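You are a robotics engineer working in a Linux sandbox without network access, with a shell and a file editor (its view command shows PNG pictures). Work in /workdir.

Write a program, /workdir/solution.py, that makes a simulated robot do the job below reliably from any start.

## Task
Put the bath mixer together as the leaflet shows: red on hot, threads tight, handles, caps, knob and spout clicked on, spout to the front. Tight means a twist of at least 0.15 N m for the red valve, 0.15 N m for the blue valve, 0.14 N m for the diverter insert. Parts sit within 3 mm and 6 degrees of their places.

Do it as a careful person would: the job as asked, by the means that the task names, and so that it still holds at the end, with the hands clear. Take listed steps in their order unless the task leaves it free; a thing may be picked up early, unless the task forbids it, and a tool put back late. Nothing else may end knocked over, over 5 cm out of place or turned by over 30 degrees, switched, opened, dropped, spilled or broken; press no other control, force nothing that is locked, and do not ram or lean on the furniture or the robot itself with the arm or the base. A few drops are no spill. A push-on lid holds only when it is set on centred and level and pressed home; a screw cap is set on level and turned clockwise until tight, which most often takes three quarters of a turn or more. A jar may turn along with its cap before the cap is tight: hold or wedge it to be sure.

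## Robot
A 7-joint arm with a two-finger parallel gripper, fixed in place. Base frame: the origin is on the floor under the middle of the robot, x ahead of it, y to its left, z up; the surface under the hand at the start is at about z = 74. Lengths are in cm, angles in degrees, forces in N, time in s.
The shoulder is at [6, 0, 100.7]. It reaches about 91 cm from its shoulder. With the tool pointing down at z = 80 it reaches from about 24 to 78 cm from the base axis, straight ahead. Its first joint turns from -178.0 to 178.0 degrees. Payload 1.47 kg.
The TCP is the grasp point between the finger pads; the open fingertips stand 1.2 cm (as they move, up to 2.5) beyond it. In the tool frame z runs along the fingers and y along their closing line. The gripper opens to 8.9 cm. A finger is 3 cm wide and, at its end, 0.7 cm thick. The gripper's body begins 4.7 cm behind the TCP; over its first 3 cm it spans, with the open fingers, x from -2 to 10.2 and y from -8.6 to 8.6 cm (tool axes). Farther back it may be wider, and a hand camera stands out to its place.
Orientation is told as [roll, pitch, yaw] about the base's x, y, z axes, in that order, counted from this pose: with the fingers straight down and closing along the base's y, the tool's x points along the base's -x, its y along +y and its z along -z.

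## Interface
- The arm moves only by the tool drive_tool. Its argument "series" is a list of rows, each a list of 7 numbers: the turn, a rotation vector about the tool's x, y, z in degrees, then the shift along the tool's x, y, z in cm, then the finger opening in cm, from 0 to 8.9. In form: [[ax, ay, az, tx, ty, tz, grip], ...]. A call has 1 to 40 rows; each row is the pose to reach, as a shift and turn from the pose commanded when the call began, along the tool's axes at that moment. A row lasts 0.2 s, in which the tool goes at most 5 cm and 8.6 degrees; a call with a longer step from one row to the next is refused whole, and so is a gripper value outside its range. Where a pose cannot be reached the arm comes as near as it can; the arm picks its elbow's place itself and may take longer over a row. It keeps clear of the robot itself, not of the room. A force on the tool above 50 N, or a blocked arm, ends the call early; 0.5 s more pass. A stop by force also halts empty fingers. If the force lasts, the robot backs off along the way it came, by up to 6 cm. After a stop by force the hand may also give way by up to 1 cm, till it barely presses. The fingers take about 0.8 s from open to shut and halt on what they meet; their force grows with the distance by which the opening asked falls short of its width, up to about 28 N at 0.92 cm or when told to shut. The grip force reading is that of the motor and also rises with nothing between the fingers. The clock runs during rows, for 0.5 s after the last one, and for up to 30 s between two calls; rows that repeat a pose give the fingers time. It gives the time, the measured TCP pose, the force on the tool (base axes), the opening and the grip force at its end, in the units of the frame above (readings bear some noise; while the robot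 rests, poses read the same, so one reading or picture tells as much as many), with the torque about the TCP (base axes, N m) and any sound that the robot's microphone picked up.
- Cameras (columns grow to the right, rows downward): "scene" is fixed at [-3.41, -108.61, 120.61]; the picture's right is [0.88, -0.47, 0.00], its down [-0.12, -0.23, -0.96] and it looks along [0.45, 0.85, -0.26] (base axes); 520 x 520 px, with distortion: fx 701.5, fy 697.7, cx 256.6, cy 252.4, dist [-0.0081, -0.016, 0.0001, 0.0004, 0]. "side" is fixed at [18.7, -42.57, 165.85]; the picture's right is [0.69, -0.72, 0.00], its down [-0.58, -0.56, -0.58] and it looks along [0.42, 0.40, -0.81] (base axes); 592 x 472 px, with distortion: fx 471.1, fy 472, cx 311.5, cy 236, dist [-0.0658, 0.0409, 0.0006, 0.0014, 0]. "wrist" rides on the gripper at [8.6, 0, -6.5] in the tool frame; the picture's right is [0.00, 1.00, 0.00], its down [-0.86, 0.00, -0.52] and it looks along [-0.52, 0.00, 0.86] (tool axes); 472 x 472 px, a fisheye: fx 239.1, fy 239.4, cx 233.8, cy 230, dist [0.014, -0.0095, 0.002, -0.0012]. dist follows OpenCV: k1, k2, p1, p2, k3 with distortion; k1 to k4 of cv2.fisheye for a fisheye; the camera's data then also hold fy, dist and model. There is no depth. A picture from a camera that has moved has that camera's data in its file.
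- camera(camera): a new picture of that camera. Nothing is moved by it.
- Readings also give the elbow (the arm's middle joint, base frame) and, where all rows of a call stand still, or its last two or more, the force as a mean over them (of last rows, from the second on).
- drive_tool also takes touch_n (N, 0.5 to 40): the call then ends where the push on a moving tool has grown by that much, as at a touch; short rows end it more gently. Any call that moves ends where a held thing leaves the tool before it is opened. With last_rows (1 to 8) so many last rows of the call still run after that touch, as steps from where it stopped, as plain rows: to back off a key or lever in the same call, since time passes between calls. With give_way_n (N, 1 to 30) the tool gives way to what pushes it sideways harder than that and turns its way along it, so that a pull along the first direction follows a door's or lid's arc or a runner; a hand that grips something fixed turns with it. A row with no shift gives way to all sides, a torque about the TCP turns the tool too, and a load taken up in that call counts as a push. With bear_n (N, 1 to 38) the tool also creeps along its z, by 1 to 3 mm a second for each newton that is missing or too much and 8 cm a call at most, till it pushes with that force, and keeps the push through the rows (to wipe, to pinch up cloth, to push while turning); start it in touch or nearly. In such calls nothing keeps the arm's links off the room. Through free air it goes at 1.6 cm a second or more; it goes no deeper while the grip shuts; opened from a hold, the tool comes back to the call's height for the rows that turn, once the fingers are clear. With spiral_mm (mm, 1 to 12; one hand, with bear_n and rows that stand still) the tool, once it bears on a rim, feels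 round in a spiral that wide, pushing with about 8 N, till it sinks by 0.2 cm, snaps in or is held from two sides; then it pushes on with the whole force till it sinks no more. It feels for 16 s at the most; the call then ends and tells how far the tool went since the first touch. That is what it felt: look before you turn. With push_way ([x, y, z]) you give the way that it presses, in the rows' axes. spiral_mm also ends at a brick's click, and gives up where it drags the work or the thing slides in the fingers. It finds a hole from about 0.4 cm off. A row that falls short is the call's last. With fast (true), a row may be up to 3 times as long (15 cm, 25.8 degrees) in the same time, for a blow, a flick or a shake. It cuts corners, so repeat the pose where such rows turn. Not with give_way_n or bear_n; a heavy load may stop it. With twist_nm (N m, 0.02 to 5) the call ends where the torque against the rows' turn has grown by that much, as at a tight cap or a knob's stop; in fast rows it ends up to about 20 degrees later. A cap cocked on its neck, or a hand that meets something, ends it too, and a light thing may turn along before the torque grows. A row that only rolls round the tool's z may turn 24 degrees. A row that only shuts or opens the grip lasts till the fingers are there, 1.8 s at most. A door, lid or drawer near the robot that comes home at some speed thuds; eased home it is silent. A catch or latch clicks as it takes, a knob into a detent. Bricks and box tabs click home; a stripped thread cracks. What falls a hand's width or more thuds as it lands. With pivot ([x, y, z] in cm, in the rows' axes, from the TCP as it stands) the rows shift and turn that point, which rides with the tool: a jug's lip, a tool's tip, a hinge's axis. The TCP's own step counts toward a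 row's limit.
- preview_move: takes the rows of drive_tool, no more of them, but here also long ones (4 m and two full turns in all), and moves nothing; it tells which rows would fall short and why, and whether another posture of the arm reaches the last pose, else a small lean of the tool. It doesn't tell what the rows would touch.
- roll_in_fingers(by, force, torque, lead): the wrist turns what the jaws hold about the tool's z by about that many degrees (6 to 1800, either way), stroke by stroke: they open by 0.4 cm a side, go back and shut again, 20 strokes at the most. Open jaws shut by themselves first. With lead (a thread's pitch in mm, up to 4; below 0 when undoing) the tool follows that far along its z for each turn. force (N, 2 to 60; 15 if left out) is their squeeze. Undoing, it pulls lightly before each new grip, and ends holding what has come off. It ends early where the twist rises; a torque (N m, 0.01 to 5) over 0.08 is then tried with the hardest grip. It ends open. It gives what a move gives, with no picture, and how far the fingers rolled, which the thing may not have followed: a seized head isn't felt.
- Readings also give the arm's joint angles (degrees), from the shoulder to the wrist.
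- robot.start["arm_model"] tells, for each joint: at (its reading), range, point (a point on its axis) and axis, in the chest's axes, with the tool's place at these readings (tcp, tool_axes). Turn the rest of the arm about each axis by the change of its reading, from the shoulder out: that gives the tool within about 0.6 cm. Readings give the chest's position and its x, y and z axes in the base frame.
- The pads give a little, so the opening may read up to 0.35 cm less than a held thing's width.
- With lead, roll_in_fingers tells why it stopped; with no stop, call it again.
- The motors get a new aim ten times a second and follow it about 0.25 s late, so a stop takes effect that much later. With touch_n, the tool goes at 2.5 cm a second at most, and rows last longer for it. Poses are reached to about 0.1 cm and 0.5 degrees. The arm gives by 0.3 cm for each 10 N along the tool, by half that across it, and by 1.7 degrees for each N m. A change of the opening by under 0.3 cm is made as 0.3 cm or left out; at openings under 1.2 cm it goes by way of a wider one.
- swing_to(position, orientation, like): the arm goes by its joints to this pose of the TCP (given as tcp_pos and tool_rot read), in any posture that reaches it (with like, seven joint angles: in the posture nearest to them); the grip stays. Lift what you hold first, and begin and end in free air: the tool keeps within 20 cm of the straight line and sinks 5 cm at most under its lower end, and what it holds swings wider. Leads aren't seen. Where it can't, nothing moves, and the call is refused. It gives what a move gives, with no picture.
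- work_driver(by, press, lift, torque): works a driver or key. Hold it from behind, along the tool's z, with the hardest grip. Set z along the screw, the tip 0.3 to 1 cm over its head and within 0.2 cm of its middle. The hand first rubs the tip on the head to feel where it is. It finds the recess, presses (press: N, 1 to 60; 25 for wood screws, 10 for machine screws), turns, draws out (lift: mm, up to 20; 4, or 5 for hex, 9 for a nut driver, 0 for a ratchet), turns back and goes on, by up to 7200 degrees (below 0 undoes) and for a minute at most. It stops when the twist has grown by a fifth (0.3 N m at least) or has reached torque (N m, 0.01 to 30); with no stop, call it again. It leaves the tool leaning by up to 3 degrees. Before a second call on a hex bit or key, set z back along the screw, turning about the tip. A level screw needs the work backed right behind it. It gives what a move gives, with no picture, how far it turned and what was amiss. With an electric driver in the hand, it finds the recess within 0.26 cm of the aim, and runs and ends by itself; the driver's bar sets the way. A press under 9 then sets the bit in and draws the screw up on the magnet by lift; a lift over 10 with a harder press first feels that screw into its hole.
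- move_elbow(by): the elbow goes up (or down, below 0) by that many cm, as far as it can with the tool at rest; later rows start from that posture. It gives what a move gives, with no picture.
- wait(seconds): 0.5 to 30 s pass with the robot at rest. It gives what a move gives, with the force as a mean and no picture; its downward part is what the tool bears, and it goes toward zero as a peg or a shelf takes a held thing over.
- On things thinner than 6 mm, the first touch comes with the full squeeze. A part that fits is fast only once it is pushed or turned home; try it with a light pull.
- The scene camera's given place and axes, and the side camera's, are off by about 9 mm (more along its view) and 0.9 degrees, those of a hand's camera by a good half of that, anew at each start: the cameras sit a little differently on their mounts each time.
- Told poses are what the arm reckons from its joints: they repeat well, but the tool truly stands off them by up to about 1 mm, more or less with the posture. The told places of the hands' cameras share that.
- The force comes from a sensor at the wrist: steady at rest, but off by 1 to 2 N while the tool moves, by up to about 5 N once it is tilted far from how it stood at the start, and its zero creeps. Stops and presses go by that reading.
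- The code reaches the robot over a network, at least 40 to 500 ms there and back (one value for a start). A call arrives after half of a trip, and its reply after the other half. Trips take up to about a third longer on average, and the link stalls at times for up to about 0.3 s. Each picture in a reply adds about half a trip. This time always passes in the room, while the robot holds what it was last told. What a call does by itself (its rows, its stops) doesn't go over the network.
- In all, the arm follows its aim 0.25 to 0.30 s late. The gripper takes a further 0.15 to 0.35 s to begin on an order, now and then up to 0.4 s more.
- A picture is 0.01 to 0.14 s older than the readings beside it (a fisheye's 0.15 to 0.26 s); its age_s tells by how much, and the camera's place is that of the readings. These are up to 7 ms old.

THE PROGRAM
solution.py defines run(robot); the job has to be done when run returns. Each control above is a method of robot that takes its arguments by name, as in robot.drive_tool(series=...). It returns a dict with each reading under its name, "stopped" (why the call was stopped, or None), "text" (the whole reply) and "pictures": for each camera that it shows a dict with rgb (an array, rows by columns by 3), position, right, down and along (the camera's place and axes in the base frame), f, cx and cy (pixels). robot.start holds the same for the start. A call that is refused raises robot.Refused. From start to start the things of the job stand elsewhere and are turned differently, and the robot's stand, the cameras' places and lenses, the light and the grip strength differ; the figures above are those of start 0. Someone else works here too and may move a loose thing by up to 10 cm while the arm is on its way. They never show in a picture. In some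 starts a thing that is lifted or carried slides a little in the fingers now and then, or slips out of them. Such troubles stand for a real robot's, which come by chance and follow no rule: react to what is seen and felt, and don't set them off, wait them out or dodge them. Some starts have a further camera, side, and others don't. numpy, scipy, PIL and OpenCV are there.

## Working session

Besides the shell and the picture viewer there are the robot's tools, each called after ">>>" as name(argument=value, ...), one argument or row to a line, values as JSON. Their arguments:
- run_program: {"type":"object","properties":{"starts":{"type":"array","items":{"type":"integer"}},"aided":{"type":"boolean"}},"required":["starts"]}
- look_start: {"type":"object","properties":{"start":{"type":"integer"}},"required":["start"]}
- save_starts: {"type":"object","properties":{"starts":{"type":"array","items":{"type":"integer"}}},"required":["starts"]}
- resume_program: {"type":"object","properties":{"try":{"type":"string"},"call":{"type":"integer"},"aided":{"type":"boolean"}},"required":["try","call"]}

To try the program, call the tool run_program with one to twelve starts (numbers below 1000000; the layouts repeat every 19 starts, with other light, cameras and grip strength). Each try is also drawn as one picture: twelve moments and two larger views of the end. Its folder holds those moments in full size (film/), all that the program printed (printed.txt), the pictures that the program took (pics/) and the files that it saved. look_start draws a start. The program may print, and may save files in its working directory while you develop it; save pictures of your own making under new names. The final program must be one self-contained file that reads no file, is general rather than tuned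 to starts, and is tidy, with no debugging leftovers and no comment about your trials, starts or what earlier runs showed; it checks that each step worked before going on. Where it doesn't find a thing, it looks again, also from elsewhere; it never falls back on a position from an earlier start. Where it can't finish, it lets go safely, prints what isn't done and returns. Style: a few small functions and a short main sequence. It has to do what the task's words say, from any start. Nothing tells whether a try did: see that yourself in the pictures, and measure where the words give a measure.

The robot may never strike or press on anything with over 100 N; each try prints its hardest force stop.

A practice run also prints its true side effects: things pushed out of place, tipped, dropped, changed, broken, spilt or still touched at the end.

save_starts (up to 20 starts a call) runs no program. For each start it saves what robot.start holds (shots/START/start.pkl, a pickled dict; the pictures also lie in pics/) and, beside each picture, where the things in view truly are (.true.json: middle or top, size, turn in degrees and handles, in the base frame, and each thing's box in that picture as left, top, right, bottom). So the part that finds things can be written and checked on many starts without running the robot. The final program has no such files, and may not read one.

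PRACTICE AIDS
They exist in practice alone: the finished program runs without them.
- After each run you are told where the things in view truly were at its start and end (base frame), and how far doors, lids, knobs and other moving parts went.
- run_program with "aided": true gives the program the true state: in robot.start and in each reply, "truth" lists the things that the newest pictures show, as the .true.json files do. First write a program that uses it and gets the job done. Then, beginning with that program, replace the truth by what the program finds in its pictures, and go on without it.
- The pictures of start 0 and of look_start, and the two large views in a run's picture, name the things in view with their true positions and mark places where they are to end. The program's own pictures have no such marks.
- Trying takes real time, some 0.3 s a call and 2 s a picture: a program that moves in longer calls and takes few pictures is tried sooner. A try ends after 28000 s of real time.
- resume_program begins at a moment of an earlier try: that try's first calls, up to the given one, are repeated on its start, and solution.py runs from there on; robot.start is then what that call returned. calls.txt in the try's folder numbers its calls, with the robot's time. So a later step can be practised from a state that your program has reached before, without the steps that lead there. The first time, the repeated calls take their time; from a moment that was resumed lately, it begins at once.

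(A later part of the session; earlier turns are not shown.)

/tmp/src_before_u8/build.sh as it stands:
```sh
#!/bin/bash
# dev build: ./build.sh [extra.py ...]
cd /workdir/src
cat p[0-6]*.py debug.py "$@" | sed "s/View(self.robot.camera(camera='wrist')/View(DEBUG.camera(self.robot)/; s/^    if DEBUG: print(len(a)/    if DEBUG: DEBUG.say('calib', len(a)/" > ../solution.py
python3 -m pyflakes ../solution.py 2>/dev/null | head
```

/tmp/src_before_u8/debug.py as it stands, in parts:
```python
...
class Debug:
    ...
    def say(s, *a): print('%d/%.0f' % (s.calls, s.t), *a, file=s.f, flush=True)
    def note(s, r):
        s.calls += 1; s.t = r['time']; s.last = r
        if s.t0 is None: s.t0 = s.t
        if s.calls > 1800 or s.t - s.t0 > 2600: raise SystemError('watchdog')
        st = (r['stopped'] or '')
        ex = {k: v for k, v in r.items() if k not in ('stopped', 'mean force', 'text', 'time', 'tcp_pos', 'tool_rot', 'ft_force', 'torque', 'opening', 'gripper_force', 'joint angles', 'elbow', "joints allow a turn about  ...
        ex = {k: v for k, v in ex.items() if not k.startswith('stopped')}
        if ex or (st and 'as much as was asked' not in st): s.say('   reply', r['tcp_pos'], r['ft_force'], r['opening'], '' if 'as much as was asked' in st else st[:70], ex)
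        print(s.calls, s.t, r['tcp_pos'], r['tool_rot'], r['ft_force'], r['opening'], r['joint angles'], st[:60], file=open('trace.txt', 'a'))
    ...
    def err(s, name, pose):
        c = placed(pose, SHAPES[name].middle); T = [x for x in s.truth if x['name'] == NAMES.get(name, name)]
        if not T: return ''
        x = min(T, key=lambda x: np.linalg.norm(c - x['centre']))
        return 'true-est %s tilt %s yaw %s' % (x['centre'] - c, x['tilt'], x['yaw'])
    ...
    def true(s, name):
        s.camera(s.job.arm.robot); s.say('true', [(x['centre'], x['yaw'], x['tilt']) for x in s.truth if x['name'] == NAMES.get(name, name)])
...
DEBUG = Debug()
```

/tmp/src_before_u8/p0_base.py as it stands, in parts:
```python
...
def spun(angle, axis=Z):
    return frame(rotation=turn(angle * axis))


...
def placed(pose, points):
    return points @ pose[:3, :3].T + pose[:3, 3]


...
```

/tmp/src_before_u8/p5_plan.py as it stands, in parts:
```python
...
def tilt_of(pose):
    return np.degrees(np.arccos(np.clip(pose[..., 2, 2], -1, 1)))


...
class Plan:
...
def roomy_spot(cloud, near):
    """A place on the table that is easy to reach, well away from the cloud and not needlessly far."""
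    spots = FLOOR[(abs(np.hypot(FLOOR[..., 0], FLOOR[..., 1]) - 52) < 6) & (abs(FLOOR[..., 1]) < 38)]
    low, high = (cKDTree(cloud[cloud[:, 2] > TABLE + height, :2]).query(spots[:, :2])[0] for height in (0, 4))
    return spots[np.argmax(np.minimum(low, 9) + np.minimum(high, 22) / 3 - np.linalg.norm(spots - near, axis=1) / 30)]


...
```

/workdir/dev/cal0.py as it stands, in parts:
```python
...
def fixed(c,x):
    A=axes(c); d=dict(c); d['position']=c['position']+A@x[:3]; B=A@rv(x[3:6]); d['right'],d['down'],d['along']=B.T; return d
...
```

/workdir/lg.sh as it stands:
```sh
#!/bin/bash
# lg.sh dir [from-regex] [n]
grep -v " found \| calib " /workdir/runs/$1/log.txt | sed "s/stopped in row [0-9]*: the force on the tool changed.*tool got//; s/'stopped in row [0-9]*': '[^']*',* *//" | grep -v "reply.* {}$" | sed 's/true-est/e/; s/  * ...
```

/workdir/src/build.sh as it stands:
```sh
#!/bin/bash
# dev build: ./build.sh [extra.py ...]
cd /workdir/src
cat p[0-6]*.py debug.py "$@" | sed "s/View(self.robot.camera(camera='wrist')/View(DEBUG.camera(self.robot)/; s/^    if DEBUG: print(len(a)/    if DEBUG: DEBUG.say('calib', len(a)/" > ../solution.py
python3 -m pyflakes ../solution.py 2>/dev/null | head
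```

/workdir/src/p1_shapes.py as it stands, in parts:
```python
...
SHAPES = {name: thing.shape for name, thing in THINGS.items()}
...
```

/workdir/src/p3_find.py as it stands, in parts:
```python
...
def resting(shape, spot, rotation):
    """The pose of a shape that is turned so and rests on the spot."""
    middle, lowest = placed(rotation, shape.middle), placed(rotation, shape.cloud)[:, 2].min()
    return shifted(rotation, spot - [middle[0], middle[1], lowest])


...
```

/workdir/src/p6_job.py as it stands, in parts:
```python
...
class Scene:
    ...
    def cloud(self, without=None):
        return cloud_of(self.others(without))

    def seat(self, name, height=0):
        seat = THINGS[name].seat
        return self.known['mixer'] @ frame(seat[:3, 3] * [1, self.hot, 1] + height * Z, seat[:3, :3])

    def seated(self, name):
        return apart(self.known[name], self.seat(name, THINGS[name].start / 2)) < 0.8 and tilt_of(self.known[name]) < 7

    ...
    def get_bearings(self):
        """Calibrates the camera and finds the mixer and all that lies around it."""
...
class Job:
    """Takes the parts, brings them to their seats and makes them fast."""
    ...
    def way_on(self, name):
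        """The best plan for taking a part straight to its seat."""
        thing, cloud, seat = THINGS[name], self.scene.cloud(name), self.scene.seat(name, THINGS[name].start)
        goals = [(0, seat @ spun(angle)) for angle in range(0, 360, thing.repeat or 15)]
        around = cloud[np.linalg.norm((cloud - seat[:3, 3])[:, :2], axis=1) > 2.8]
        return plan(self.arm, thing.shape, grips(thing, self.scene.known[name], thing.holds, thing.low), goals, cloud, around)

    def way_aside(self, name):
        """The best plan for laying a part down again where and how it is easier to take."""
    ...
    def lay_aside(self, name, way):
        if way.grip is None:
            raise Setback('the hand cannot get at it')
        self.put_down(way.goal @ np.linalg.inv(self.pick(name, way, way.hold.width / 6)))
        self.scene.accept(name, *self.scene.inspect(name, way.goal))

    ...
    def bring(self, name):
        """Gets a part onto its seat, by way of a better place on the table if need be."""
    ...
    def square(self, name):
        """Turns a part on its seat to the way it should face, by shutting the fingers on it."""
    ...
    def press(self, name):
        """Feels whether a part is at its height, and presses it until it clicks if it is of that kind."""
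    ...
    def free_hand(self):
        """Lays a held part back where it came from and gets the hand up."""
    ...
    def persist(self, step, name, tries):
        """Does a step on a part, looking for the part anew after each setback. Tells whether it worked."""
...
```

View /tmp/a.png

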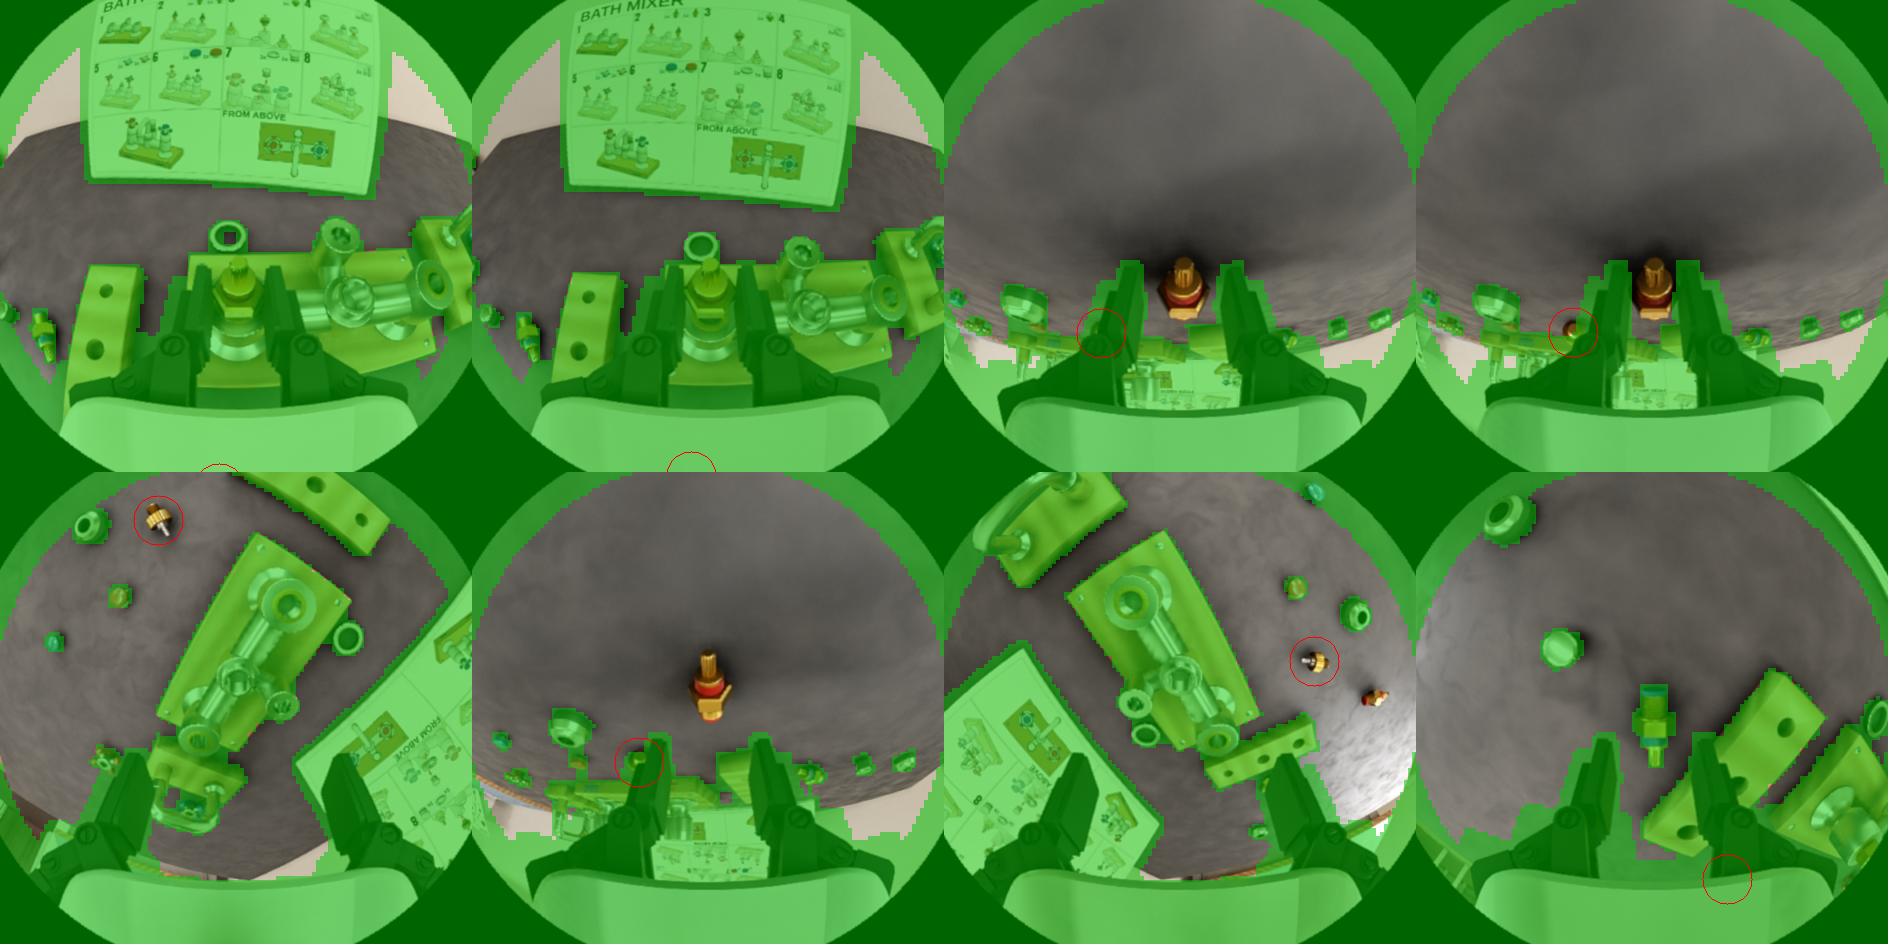

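```bash
cd /workdir; sed -i "s/raise SystemError('watchdog')/raise KeyboardInterrupt('watchdog')/; s/        c = placed(pose, SHAPES\[name\].middle); T =/        c = placed(pose, SHAPES[name].middle + (name == 'spout') * np.array([-.03, 0, .2])); T =/" src/debug.py; cat > /tmp/extra.py <<'EOF'


def run(robot):
    job = Job(robot); DEBUG.job = job; scene = job.scene
    scene.get_bearings()
    for k, n in enumerate(['red handle', 'blue handle', 'red cap', 'blue cap', 'knob', 'red shroud', 'blue shroud']):
        SHAPES['x%d' % k] = SHAPES[n]; scene.known['x%d' % k] = scene.seat(n); scene.fixed.append('x%d' % k)
    def cycle(name):
        if tilt_of(scene.known[name]) < 80:
            job.lay_aside(name, job.way_aside(name))
        job.bring(name)
        job.square(name)
        DEBUG.true(name)
    for k in range(4):
        DEBUG.say('===== cycle', k)
        job.persist(cycle, 'spout', 2)
    job.press('spout')
    job.free_hand()
EOF
src/build.sh /tmp/extra.py
```

```text
(no output)
```

>>> run_program(
  starts=[61,64,63,47],
  aided=true,
)

```text
start 61: the program ran to its end; ended at 545 s after 284 calls; force stops 0; side effects: none; picture: runs/032_start61/film.png
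truly, at the start (base frame, cm): chrome shroud middle [73.6, 1.2, 75.1], turned 21.0 degrees; chrome shroud middle [72.2, 16.2, 75.1], turned 138.0 degrees; spout ring middle [41.6, -17.4, 74.5], turned -175.0 degrees; red valve middle [68.4, 38.1, 75.2], turned 96.0 degrees; blue valve middle [44.9, 4.8, 75.2], turned -44.0 degrees; red cross handle middle [48.9, -35.6, 75.3], turned 27.0 degrees; blue cross handle middle [63.0, -35.4, 75.3], turned -58.0 degrees; red index cap middle [51.5, -1.1, 74.8], turned -99.0 degrees; blue index cap middle [51.3, -9.1, 74.8], turned 88.0 degrees; diverter insert middle [54.0, -1.7, 75.4], turned -172.0 degrees; diverter knob middle [50.5, 24.8, 75.2], turned 2.0 degrees; swan spout middle [59.4, -13.2, 77.1], turned -114.0 degrees; valve holder middle [59.0, 19.0, 75.2], turned -90.0 degrees; spout holder middle [59.0, -21.0, 76.9], turned -90.0 degrees
truly, at the end (base frame, cm): chrome shroud middle [73.6, 1.2, 75.1], turned 21.0 degrees; chrome shroud middle [72.2, 16.2, 75.1], turned 138.0 degrees; spout ring middle [41.6, -17.4, 74.5], turned -175.0 degrees; red valve middle [68.4, 38.1, 75.2], turned 96.0 degrees; blue valve middle [44.9, 4.8, 75.2], turned -44.0 degrees; red cross handle middle [48.9, -35.6, 75.3], turned 27.0 degrees; blue cross handle middle [63.0, -35.4, 75.3], turned -58.0 degrees; red index cap middle [51.5, -1.1, 74.8], turned -99.0 degrees; blue index cap middle [51.3, -9.1, 74.8], turned 88.0 degrees; diverter insert middle [54.0, -1.7, 75.4], turned -172.0 degrees; diverter knob middle [50.5, 24.8, 75.2], turned 2.0 degrees; swan spout middle [58.0, -1.0, 86.5], turned -90.0 degrees; valve holder middle [59.0, 19.0, 75.2], turned -90.0 degrees; spout holder middle [59.0, -21.1, 76.9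], turned -91.0 degrees; leaflet middle [90.7, -7.0, 87.3], turned -85.0 degrees
spout: the hand cannot get at it
spout: the hand cannot get at it
spout: the hand cannot get at it
spout: the hand cannot get at it
spout: the hand cannot get at it
spout: the hand cannot get at it

start 64: the program crashed; ended at 580 s after 250 calls; force stops 0; side effects: none; picture: runs/032_start64/film.png
truly, at the start (base frame, cm): chrome shroud middle [52.8, -2.0, 75.1], turned 177.0 degrees; chrome shroud middle [64.9, 22.7, 75.1], turned -52.0 degrees; spout ring middle [80.3, 5.1, 74.5], turned 26.0 degrees; red valve middle [45.2, -0.6, 75.2], turned -178.0 degrees; blue valve middle [58.2, 25.8, 75.2], turned 136.0 degrees; red cross handle middle [44.4, -29.4, 75.3], turned -49.0 degrees; blue cross handle middle [79.6, -33.6, 75.3], turned -38.0 degrees; red index cap middle [57.8, -9.5, 74.8], turned 124.0 degrees; blue index cap middle [58.3, -14.6, 74.8], turned 124.0 degrees; diverter insert middle [50.4, -11.3, 75.2], turned -30.0 degrees; diverter knob middle [60.1, 36.5, 75.2], turned -131.0 degrees; swan spout middle [65.7, -26.0, 80.5], turned -83.0 degrees; spout holder middle [65.9, -26.0, 76.9], turned -83.0 degrees; valve holder middle [64.0, 14.0, 75.2], turned -90.0 degrees
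truly, at the end (base frame, cm): chrome shroud middle [52.8, -2.0, 75.1], turned 177.0 degrees; chrome shroud middle [64.9, 22.7, 75.1], turned -52.0 degrees; spout ring middle [80.3, 5.1, 74.5], turned 26.0 degrees; red valve middle [45.2, -0.6, 75.2], turned -178.0 degrees; blue valve middle [58.2, 25.8, 75.2], turned 136.0 degrees; red cross handle middle [44.4, -29.4, 75.3], turned -49.0 degrees; blue cross handle middle [79.6, -33.6, 75.3], turned -38.0 degrees; red index cap middle [57.8, -9.5, 74.8], turned 124.0 degrees; blue index cap middle [58.3, -14.6, 74.8], turned 124.0 degrees; diverter insert middle [50.4, -11.3, 75.2], turned -30.0 degrees; diverter knob middle [60.1, 36.5, 75.2], turned -131.0 degrees; swan spout middle [65.7, -26.0, 80.5], turned -83.0 degrees; spout holder middle [65.9, -26.0, 76.9], turned -83.0 degrees; valve holder middle [64.0, 14.0, 75.2], turned -90.0 degrees; leaflet middle [95.6, -0.4, 87.3], turned -91.0 degrees
spout: the hand cannot get at it
spout: the hand cannot get at it
spout: the hand cannot get at it
spout: the hand cannot get at it
spout: the hand cannot get at it
spout: the hand cannot get at it
spout: the hand cannot get at it
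spout: the hand cannot get at it
Traceback (most recent call last):
  File "solution.py", line 1425, in run
    job.press('spout')
    ~~~~~~~~~^^^^^^^^^
  File "solution.py", line 1312, in press
    raise Setback('it is not home')
<run_path>.Setback: it is not home

start 63: the program crashed; ended at 673 s after 352 calls; force stops 0; side effects: none; picture: runs/032_start63/film.png
truly, at the start (base frame, cm): chrome shroud middle [74.8, 29.9, 75.1], turned 32.0 degrees; chrome shroud middle [45.9, 8.1, 75.1], turned 158.0 degrees; spout ring middle [43.0, -20.3, 74.5], turned -158.0 degrees; red valve middle [48.4, 17.8, 75.2], turned 177.0 degrees; blue valve middle [48.2, 27.1, 75.2], turned -28.0 degrees; red cross handle middle [52.7, -40.6, 75.3], turned -100.0 degrees; blue cross handle middle [69.5, -43.7, 75.3], turned -51.0 degrees; red index cap middle [46.6, -9.0, 74.8], turned 11.0 degrees; blue index cap middle [54.8, -23.9, 74.8], turned 56.0 degrees; diverter insert middle [57.0, 34.3, 75.2], turned -17.0 degrees; diverter knob middle [59.1, 26.1, 75.2], turned -91.0 degrees; swan spout middle [58.0, -31.4, 80.5], turned -91.0 degrees
truly, at the end (base frame, cm): chrome shroud middle [74.8, 29.9, 75.1], turned 32.0 degrees; chrome shroud middle [45.9, 8.1, 75.1], turned 158.0 degrees; spout ring middle [43.0, -20.3, 74.5], turned -158.0 degrees; red valve middle [48.4, 17.8, 75.2], turned 177.0 degrees; blue valve middle [48.2, 27.1, 75.2], turned -28.0 degrees; red cross handle middle [52.7, -40.6, 75.3], turned -100.0 degrees; blue cross handle middle [69.5, -43.7, 75.3], turned -51.0 degrees; red index cap middle [46.6, -9.0, 74.8], turned 11.0 degrees; blue index cap middle [54.8, -23.9, 74.8], turned 56.0 degrees; diverter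 insert middle [57.0, 34.3, 75.2], turned -17.0 degrees; diverter knob middle [59.1, 26.1, 75.2], turned -91.0 degrees; swan spout middle [58.0, -31.4, 80.5], turned -91.0 degrees; spout holder middle [58.2, -31.4, 76.9], turned -91.0 degrees; valve holder middle [59.0, 9.0, 75.2], turned -90.0 degrees; leaflet middle [91.1, -10.9, 87.3], turned -79.0 degrees
spout: the hand cannot get at it
spout: the hand cannot get at it
spout: the hand cannot get at it
spout: the hand cannot get at it
spout: the hand cannot get at it
spout: the hand cannot get at it
spout: the hand cannot get at it
spout: the hand cannot get at it
Traceback (most recent call last):
  File "solution.py", line 1425, in run
    job.press('spout')
    ~~~~~~~~~^^^^^^^^^
  File "solution.py", line 1312, in press
    raise Setback('it is not home')
<run_path>.Setback: it is not home

start 47: the program crashed; ended at 582 s after 249 calls; force stops 0; side effects: none; picture: runs/032_start47/film.png
truly, at the start (base frame, cm): chrome shroud middle [77.7, 27.0, 75.1], turned 25.0 degrees; chrome shroud middle [61.1, 38.6, 75.1], turned 38.0 degrees; spout ring middle [40.4, 18.0, 74.5], turned -45.0 degrees; red valve middle [77.8, 16.8, 75.2], turned -33.0 degrees; blue valve middle [41.4, 3.2, 75.2], turned 126.0 degrees; red cross handle middle [51.1, -35.9, 75.3], turned 168.0 degrees; blue cross handle middle [64.2, -30.1, 75.3], turned -65.0 degrees; red index cap middle [46.7, -6.8, 74.8], turned -105.0 degrees; blue index cap middle [52.0, -11.6, 74.8], turned -78.0 degrees; diverter insert middle [47.0, 2.5, 75.2], turned -118.0 degrees; diverter knob middle [51.8, 35.6, 75.2], turned -164.0 degrees; swan spout middle [59.5, -20.6, 78.5], turned 6.0 degrees; valve holder middle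 [59.0, 19.0, 75.2], turned -90.0 degrees
truly, at the end (base frame, cm): chrome shroud middle [77.7, 27.0, 75.1], turned 25.0 degrees; chrome shroud middle [61.1, 38.6, 75.1], turned 38.0 degrees; spout ring middle [40.4, 18.0, 74.5], turned -45.0 degrees; red valve middle [77.8, 16.8, 75.2], turned -33.0 degrees; blue valve middle [41.4, 3.2, 75.2], turned 126.0 degrees; red cross handle middle [51.1, -35.9, 75.3], turned 168.0 degrees; blue cross handle middle [64.2, -30.1, 75.3], turned -65.0 degrees; red index cap middle [46.7, -6.8, 74.8], turned -105.0 degrees; blue index cap middle [52.0, -11.6, 74.8], turned -78.0 degrees; diverter insert middle [47.0, 2.5, 75.2], turned -118.0 degrees; diverter knob middle [51.8, 35.6, 75.2], turned -164.0 degrees; swan spout middle [59.5, -20.6, 78.5], turned 6.0 degrees; spout holder middle [59.0, -21.1, 76.9], turned -90.0 degrees; valve holder middle [59.0, 19.0, 75.2], turned -90.0 degrees; leaflet middle [87.6, -10.3, 87.3], turned -93.0 degrees
spout: the hand cannot get at it
spout: the hand cannot get at it
spout: the hand cannot get at it
spout: the hand cannot get at it
spout: the hand cannot get at it
spout: the hand cannot get at it
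spout: the hand cannot get at it
spout: the hand cannot get at it
Traceback (most recent call last):
  File "solution.py", line 1425, in run
    job.press('spout')
    ~~~~~~~~~^^^^^^^^^
  File "solution.py", line 1312, in press
    raise Setback('it is not home')
<run_path>.Setback: it is not home
```

```bash
cd /workdir; ./lg.sh 032_start61 . 24; cat > /tmp/extra.py <<'EOF'


def run(robot):
    job = Job(robot); DEBUG.job = job; scene = job.scene
    scene.get_bearings()
    for k, n in enumerate(['red handle', 'blue handle', 'red cap', 'blue cap', 'knob', 'red shroud', 'blue shroud']):
        SHAPES['x%d' % k] = SHAPES[n]; scene.known['x%d' % k] = scene.seat(n); scene.fixed.append('x%d' % k)
    rng = np.random.default_rng(int(scene.known['knob'][0, 3] * 1000))
    def cycle(name):
        if scene.seated(name):
            now = scene.known[name]
            for _ in range(20):
                flat = resting(SHAPES[name], roomy_spot(scene.cloud(name), np.array([45, rng.uniform(-40, 40), 74])), spun(rng.uniform(0, 360)) @ spun(96, Y) @ spun(rng.choice([90, -90])))
                scene.known[name] = flat; w = job.way_on(name)
                if w.grip is not None and cKDTree(scene.cloud(name)).query(placed(flat, SHAPES[name].cloud))[0].min() > 1: break
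            scene.known[name] = now
            job.lay_aside(name, Plan(w.cost, w.hold, w.opening, w.grip, now, flat))
        job.bring(name)
        job.square(name)
        DEBUG.true(name)
    for k in range(5):
        DEBUG.say('===== cycle', k)
        job.persist(cycle, 'spout', 2)
    job.press('spout')
    job.free_hand()
EOF
src/build.sh /tmp/extra.py
```

```text
53/68 mixer [62.01 -0.92 74. ] -0.08707064778605728 mount [-0.21 -0.45 -0.05] [ 0.25 -0.06 0. ] 7
53/68 hot 6 [0.114, 0.001, 0.0, 0.014]
53/68 ===== cycle 0
53/68 plan 28.67 [ 62.91 -14.43 79.81] yaw -85 lean -29 roll -13 open 3.6 -> [ 34.04 -39.05 76.55] yaw 134 lean 27 roll 15
57/105 spot v16 0.58 moved [0.09 0.1 0. ] e [-0.03 0.1 -0.16] tilt 40 yaw -114.0
60/109 spot v17 0.5 moved [-0.01 -0.07 0. ] e [ 0.03 0.25 -0.16] tilt 40 yaw -114.0
62/111 gripped v18 o 2.0 e [ 0.01 -0.09 -0.06] tilt 40 yaw -112.0 
74/130 NEW PLACE swan spout [36.6, -35.5, 75.4] tilt 96
83/141 option spout 0.71 [ 36.45 -35.39 75.5 ] tilt 96 e [-0. 0.02 -0.08] tilt 96 yaw -47.0
96/161 option spout 0.71 [ 36.44 -35.38 75.48] tilt 96 e [ 0. 0.01 -0.05] tilt 96 yaw -47.0
96/161 plan 22.01 [ 40.6 -37.63 77.12] yaw 43 lean -6 roll -6 open 3.6 -> [56.53 -3. 90.7 ] yaw 247 lean -0 roll 90
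100/174 spot v27 0.69 moved [0.12 0.12 0. ] e [-0.11 -0.06 -0.05] tilt 96 yaw -47.0
103/178 spot v28 0.67 moved [ 0.11 -0.13 0. ] e [-0.23 0.02 -0.05] tilt 96 yaw -47.0
105/180 gripped v29 o 2.0 e [-0.02 -0.05 -0.06] tilt 96 yaw -47.0 
111/193 above v30 o 2.0 e [0.14 0.05 0.08] tilt 0 yaw -91.0 
112/193 spot v31 0.57 moved [0.26 0.11 0. ] e [-0.12 -0.03 0.08] tilt 0 yaw -91.0
116/198 touched v32 o 2.0 e [-0.13 -0.08 0.07] tilt 2 yaw -89.0 from goal [ 0.15 0.02 -0.05]
125/215 square 1.96 [-0.1 0.4 0.1] [-0.02, -0.02, -0.02]
128/218 true [([57.8, -0.9, 86.5], -90.0, 3)]
128/218 ===== cycle 1
128/218 !!!! the hand cannot get at it
159/261 guess spout 0.67 [57.95 -0.94 86.26] tilt 2 e [-0.12 0.04 0.04] tilt 3 yaw -90.0
172/308 option spout 0.25 [57.98 -0.95 86.26] tilt 2 e [-0.14 0.05 0.04] tilt 3 yaw -90.0
172/308 option spout 0.7 [58.05 -0.94 86.22] tilt 0 e [-0.22 0.04 0.08] tilt 3 yaw -90.0
```

>>> run_program(
  starts=[61,64,63,47],
  aided=true,
)

```text
start 61: the program crashed; ended at 601 s after 357 calls; force stops 0; side effects: none; picture: runs/033_start61/film.png
truly, at the start (base frame, cm): chrome shroud middle [73.6, 1.2, 75.1], turned 21.0 degrees; chrome shroud middle [72.2, 16.2, 75.1], turned 138.0 degrees; spout ring middle [41.6, -17.4, 74.5], turned -175.0 degrees; red valve middle [68.4, 38.1, 75.2], turned 96.0 degrees; blue valve middle [44.9, 4.8, 75.2], turned -44.0 degrees; red cross handle middle [48.9, -35.6, 75.3], turned 27.0 degrees; blue cross handle middle [63.0, -35.4, 75.3], turned -58.0 degrees; red index cap middle [51.5, -1.1, 74.8], turned -99.0 degrees; blue index cap middle [51.3, -9.1, 74.8], turned 88.0 degrees; diverter insert middle [54.0, -1.7, 75.4], turned -172.0 degrees; diverter knob middle [50.5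, 24.8, 75.2], turned 2.0 degrees; swan spout middle [59.4, -13.2, 77.1], turned -114.0 degrees; valve holder middle [59.0, 19.0, 75.2], turned -90.0 degrees; spout holder middle [59.0, -21.0, 76.9], turned -90.0 degrees
truly, at the end (base frame, cm): chrome shroud middle [73.6, 1.2, 75.1], turned 21.0 degrees; chrome shroud middle [72.2, 16.2, 75.1], turned 138.0 degrees; spout ring middle [41.6, -17.4, 74.5], turned -175.0 degrees; red valve middle [68.4, 38.1, 75.2], turned 96.0 degrees; blue valve middle [44.9, 4.8, 75.2], turned -44.0 degrees; red cross handle middle [48.9, -35.6, 75.3], turned 27.0 degrees; blue cross handle middle [63.0, -35.4, 75.3], turned -58.0 degrees; red index cap middle [51.5, -1.1, 74.8], turned -99.0 degrees; blue index cap middle [51.3, -9.1, 74.8], turned 88.0 degrees; diverter insert middle [54.0, -1.7, 75.4], turned -172.0 degrees; diverter knob middle [50.5, 24.8, 75.2], turned 2.0 degrees; swan spout middle [59.9, -4.6, 86.5], turned -30.0 degrees; valve holder middle [59.0, 19.0, 75.2], turned -90.0 degrees; leaflet middle [90.7, -7.0, 87.3], turned -85.0 degrees
spout: the fingers did not get it
spout: the fingers did not get it
spout: the fingers did not get it
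spout: it was not found
Traceback (most recent call last):
  File "solution.py", line 1431, in run
    job.persist(cycle, 'spout', 2)
    ~~~~~~~~~~~^^^^^^^^^^^^^^^^^^^
  File "solution.py", line 1341, in persist
    step(name)
    ~~~~^^^^^^
  File "solution.py", line 1418, in cycle
    if scene.seated(name):
       ~~~~~~~~~~~~^^^^^^
  File "solution.py", line 1029, in seated
    return apart(self.known[name], self.seat(name, THINGS[name].start / 2)) < 0.8 and tilt_of(self.known[name]) < 7
                 ~~~~~~~~~~^^^^^^
KeyError: 'spout'

start 64: the program ran to its end; ended at 984 s after 499 calls; force stops 0; side effects: mx index red on the floor; picture: runs/033_start64/film.png
truly, at the start (base frame, cm): chrome shroud middle [52.8, -2.0, 75.1], turned 177.0 degrees; chrome shroud middle [64.9, 22.7, 75.1], turned -52.0 degrees; spout ring middle [80.3, 5.1, 74.5], turned 26.0 degrees; red valve middle [45.2, -0.6, 75.2], turned -178.0 degrees; blue valve middle [58.2, 25.8, 75.2], turned 136.0 degrees; red cross handle middle [44.4, -29.4, 75.3], turned -49.0 degrees; blue cross handle middle [79.6, -33.6, 75.3], turned -38.0 degrees; red index cap middle [57.8, -9.5, 74.8], turned 124.0 degrees; blue index cap middle [58.3, -14.6, 74.8], turned 124.0 degrees; diverter insert middle [50.4, -11.3, 75.2], turned -30.0 degrees; diverter knob middle [60.1, 36.5, 75.2], turned -131.0 degrees; swan spout middle [65.7, -26.0, 80.5], turned -83.0 degrees; spout holder middle [65.9, -26.0, 76.9], turned -83.0 degrees; valve holder middle [64.0, 14.0, 75.2], turned -90.0 degrees
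truly, at the end (base frame, cm): chrome shroud middle [52.8, -2.0, 75.1], turned 177.0 degrees; chrome shroud middle [64.9, 22.7, 75.1], turned -52.0 degrees; spout ring middle [80.3, 5.1, 74.5], turned 26.0 degrees; red valve middle [45.1, -0.4, 75.2], turned -116.0 degrees; blue valve middle [58.2, 25.8, 75.2], turned 136.0 degrees; red cross handle middle [44.4, -29.4, 75.3], turned -49.0 degrees; blue cross handle middle [79.6, -33.6, 75.3], turned -38.0 degrees; red index cap middle [-0.7, -102.6, 1.1], turned -87.0 degrees; blue index cap middle [58.3, -14.6, 74.8], turned 124.0 degrees; diverter insert middle [50.4, -11.3, 75.2], turned -30.0 degrees; diverter knob middle [60.1, 36.5, 75.2], turned -131.0 degrees; swan spout middle [63.0, -6.0, 86.5], turned -90.0 degrees; valve holder middle [64.3, 13.9, 75.2], turned -91.0 degrees; spout holder middle [65.7, -26.1, 76.9], turned -81.0 degrees; leaflet middle [95.6, -0.4, 87.3], turned -91.0 degrees
solution.py:1406: RuntimeWarning: invalid value encountered in arcsin
  f = lambda p: '%s yaw %.0f lean %.0f roll %.0f' % (p[:3, 3], bearing(p[:3, 1]) + 90, np.degrees(np.arcsin(p[2, 0])), np.degrees(np.arcsin(p[2, 1])))
spout: it slipped out of the fingers
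spout: it slipped out of the fingers

start 63: the program ran to its end; ended at 829 s after 493 calls; force stops 0; side effects: none; picture: runs/033_start63/film.png
truly, at the start (base frame, cm): chrome shroud middle [74.8, 29.9, 75.1], turned 32.0 degrees; chrome shroud middle [45.9, 8.1, 75.1], turned 158.0 degrees; spout ring middle [43.0, -20.3, 74.5], turned -158.0 degrees; red valve middle [48.4, 17.8, 75.2], turned 177.0 degrees; blue valve middle [48.2, 27.1, 75.2], turned -28.0 degrees; red cross handle middle [52.7, -40.6, 75.3], turned -100.0 degrees; blue cross handle middle [69.5, -43.7, 75.3], turned -51.0 degrees; red index cap middle [46.6, -9.0, 74.8], turned 11.0 degrees; blue index cap middle [54.8, -23.9, 74.8], turned 56.0 degrees; diverter insert middle [57.0, 34.3, 75.2], turned -17.0 degrees; diverter knob middle [59.1, 26.1, 75.2], turned -91.0 degrees; swan spout middle [58.0, -31.4, 80.5], turned -91.0 degrees
truly, at the end (base frame, cm): chrome shroud middle [74.8, 29.9, 75.1], turned 32.0 degrees; chrome shroud middle [45.9, 8.1, 75.1], turned 158.0 degrees; spout ring middle [43.0, -20.3, 74.5], turned -158.0 degrees; red valve middle [48.4, 17.8, 75.2], turned 177.0 degrees; blue valve middle [48.2, 27.1, 75.2], turned -28.0 degrees; red cross handle middle [52.7, -40.6, 75.3], turned -100.0 degrees; blue cross handle middle [69.5, -43.7, 75.3], turned -51.0 degrees; red index cap middle [46.6, -9.0, 74.8], turned 11.0 degrees; blue index cap middle [54.8, -23.9, 74.8], turned 56.0 degrees; diverter insert middle [57.0, 34.3, 75.2], turned -17.0 degrees; diverter knob middle [59.1, 26.1, 75.2], turned -91.0 degrees; swan spout middle [58.0, -11.0, 86.5], turned -90.0 degrees; valve holder middle [59.0, 9.0, 75.2],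 turned -90.0 degrees; spout holder middle [58.2, -31.5, 76.9], turned -91.0 degrees; leaflet middle [91.1, -10.9, 87.3], turned -79.0 degrees
spout: it would not go on

start 47: the program ran to its end; ended at 782 s after 412 calls; force stops 0; side effects: none; picture: runs/033_start47/film.png
truly, at the start (base frame, cm): chrome shroud middle [77.7, 27.0, 75.1], turned 25.0 degrees; chrome shroud middle [61.1, 38.6, 75.1], turned 38.0 degrees; spout ring middle [40.4, 18.0, 74.5], turned -45.0 degrees; red valve middle [77.8, 16.8, 75.2], turned -33.0 degrees; blue valve middle [41.4, 3.2, 75.2], turned 126.0 degrees; red cross handle middle [51.1, -35.9, 75.3], turned 168.0 degrees; blue cross handle middle [64.2, -30.1, 75.3], turned -65.0 degrees; red index cap middle [46.7, -6.8, 74.8], turned -105.0 degrees; blue index cap middle [52.0, -11.6, 74.8], turned -78.0 degrees; diverter insert middle [47.0, 2.5, 75.2], turned -118.0 degrees; diverter knob middle [51.8, 35.6, 75.2], turned -164.0 degrees; swan spout middle [59.5, -20.6, 78.5], turned 6.0 degrees; valve holder middle [59.0, 19.0, 75.2], turned -90.0 degrees
truly, at the end (base frame, cm): chrome shroud middle [77.7, 27.0, 75.1], turned 25.0 degrees; chrome shroud middle [61.1, 38.6, 75.1], turned 38.0 degrees; spout ring middle [40.4, 18.0, 74.5], turned -45.0 degrees; red valve middle [77.8, 16.8, 75.2], turned -33.0 degrees; blue valve middle [41.4, 3.2, 75.2], turned 126.0 degrees; red cross handle middle [51.1, -35.9, 75.3], turned 168.0 degrees; blue cross handle middle [64.2, -30.1, 75.3], turned -65.0 degrees; red index cap middle [46.7, -6.8, 74.8], turned -105.0 degrees; blue index cap middle [52.0, -11.6, 74.8], turned -78.0 degrees; diverter insert middle [47.0, 2.5, 75.2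], turned -118.0 degrees; diverter knob middle [51.8, 35.6, 75.2], turned -164.0 degrees; swan spout middle [58.0, -0.9, 86.5], turned -91.0 degrees; spout holder middle [59.0, -21.1, 76.9], turned -90.0 degrees; valve holder middle [59.0, 19.0, 75.2], turned -90.0 degrees; leaflet middle [87.6, -10.3, 87.3], turned -93.0 degrees
solution.py:1406: RuntimeWarning: invalid value encountered in arcsin
  f = lambda p: '%s yaw %.0f lean %.0f roll %.0f' % (p[:3, 3], bearing(p[:3, 1]) + 90, np.degrees(np.arcsin(p[2, 0])), np.degrees(np.arcsin(p[2, 1])))
```

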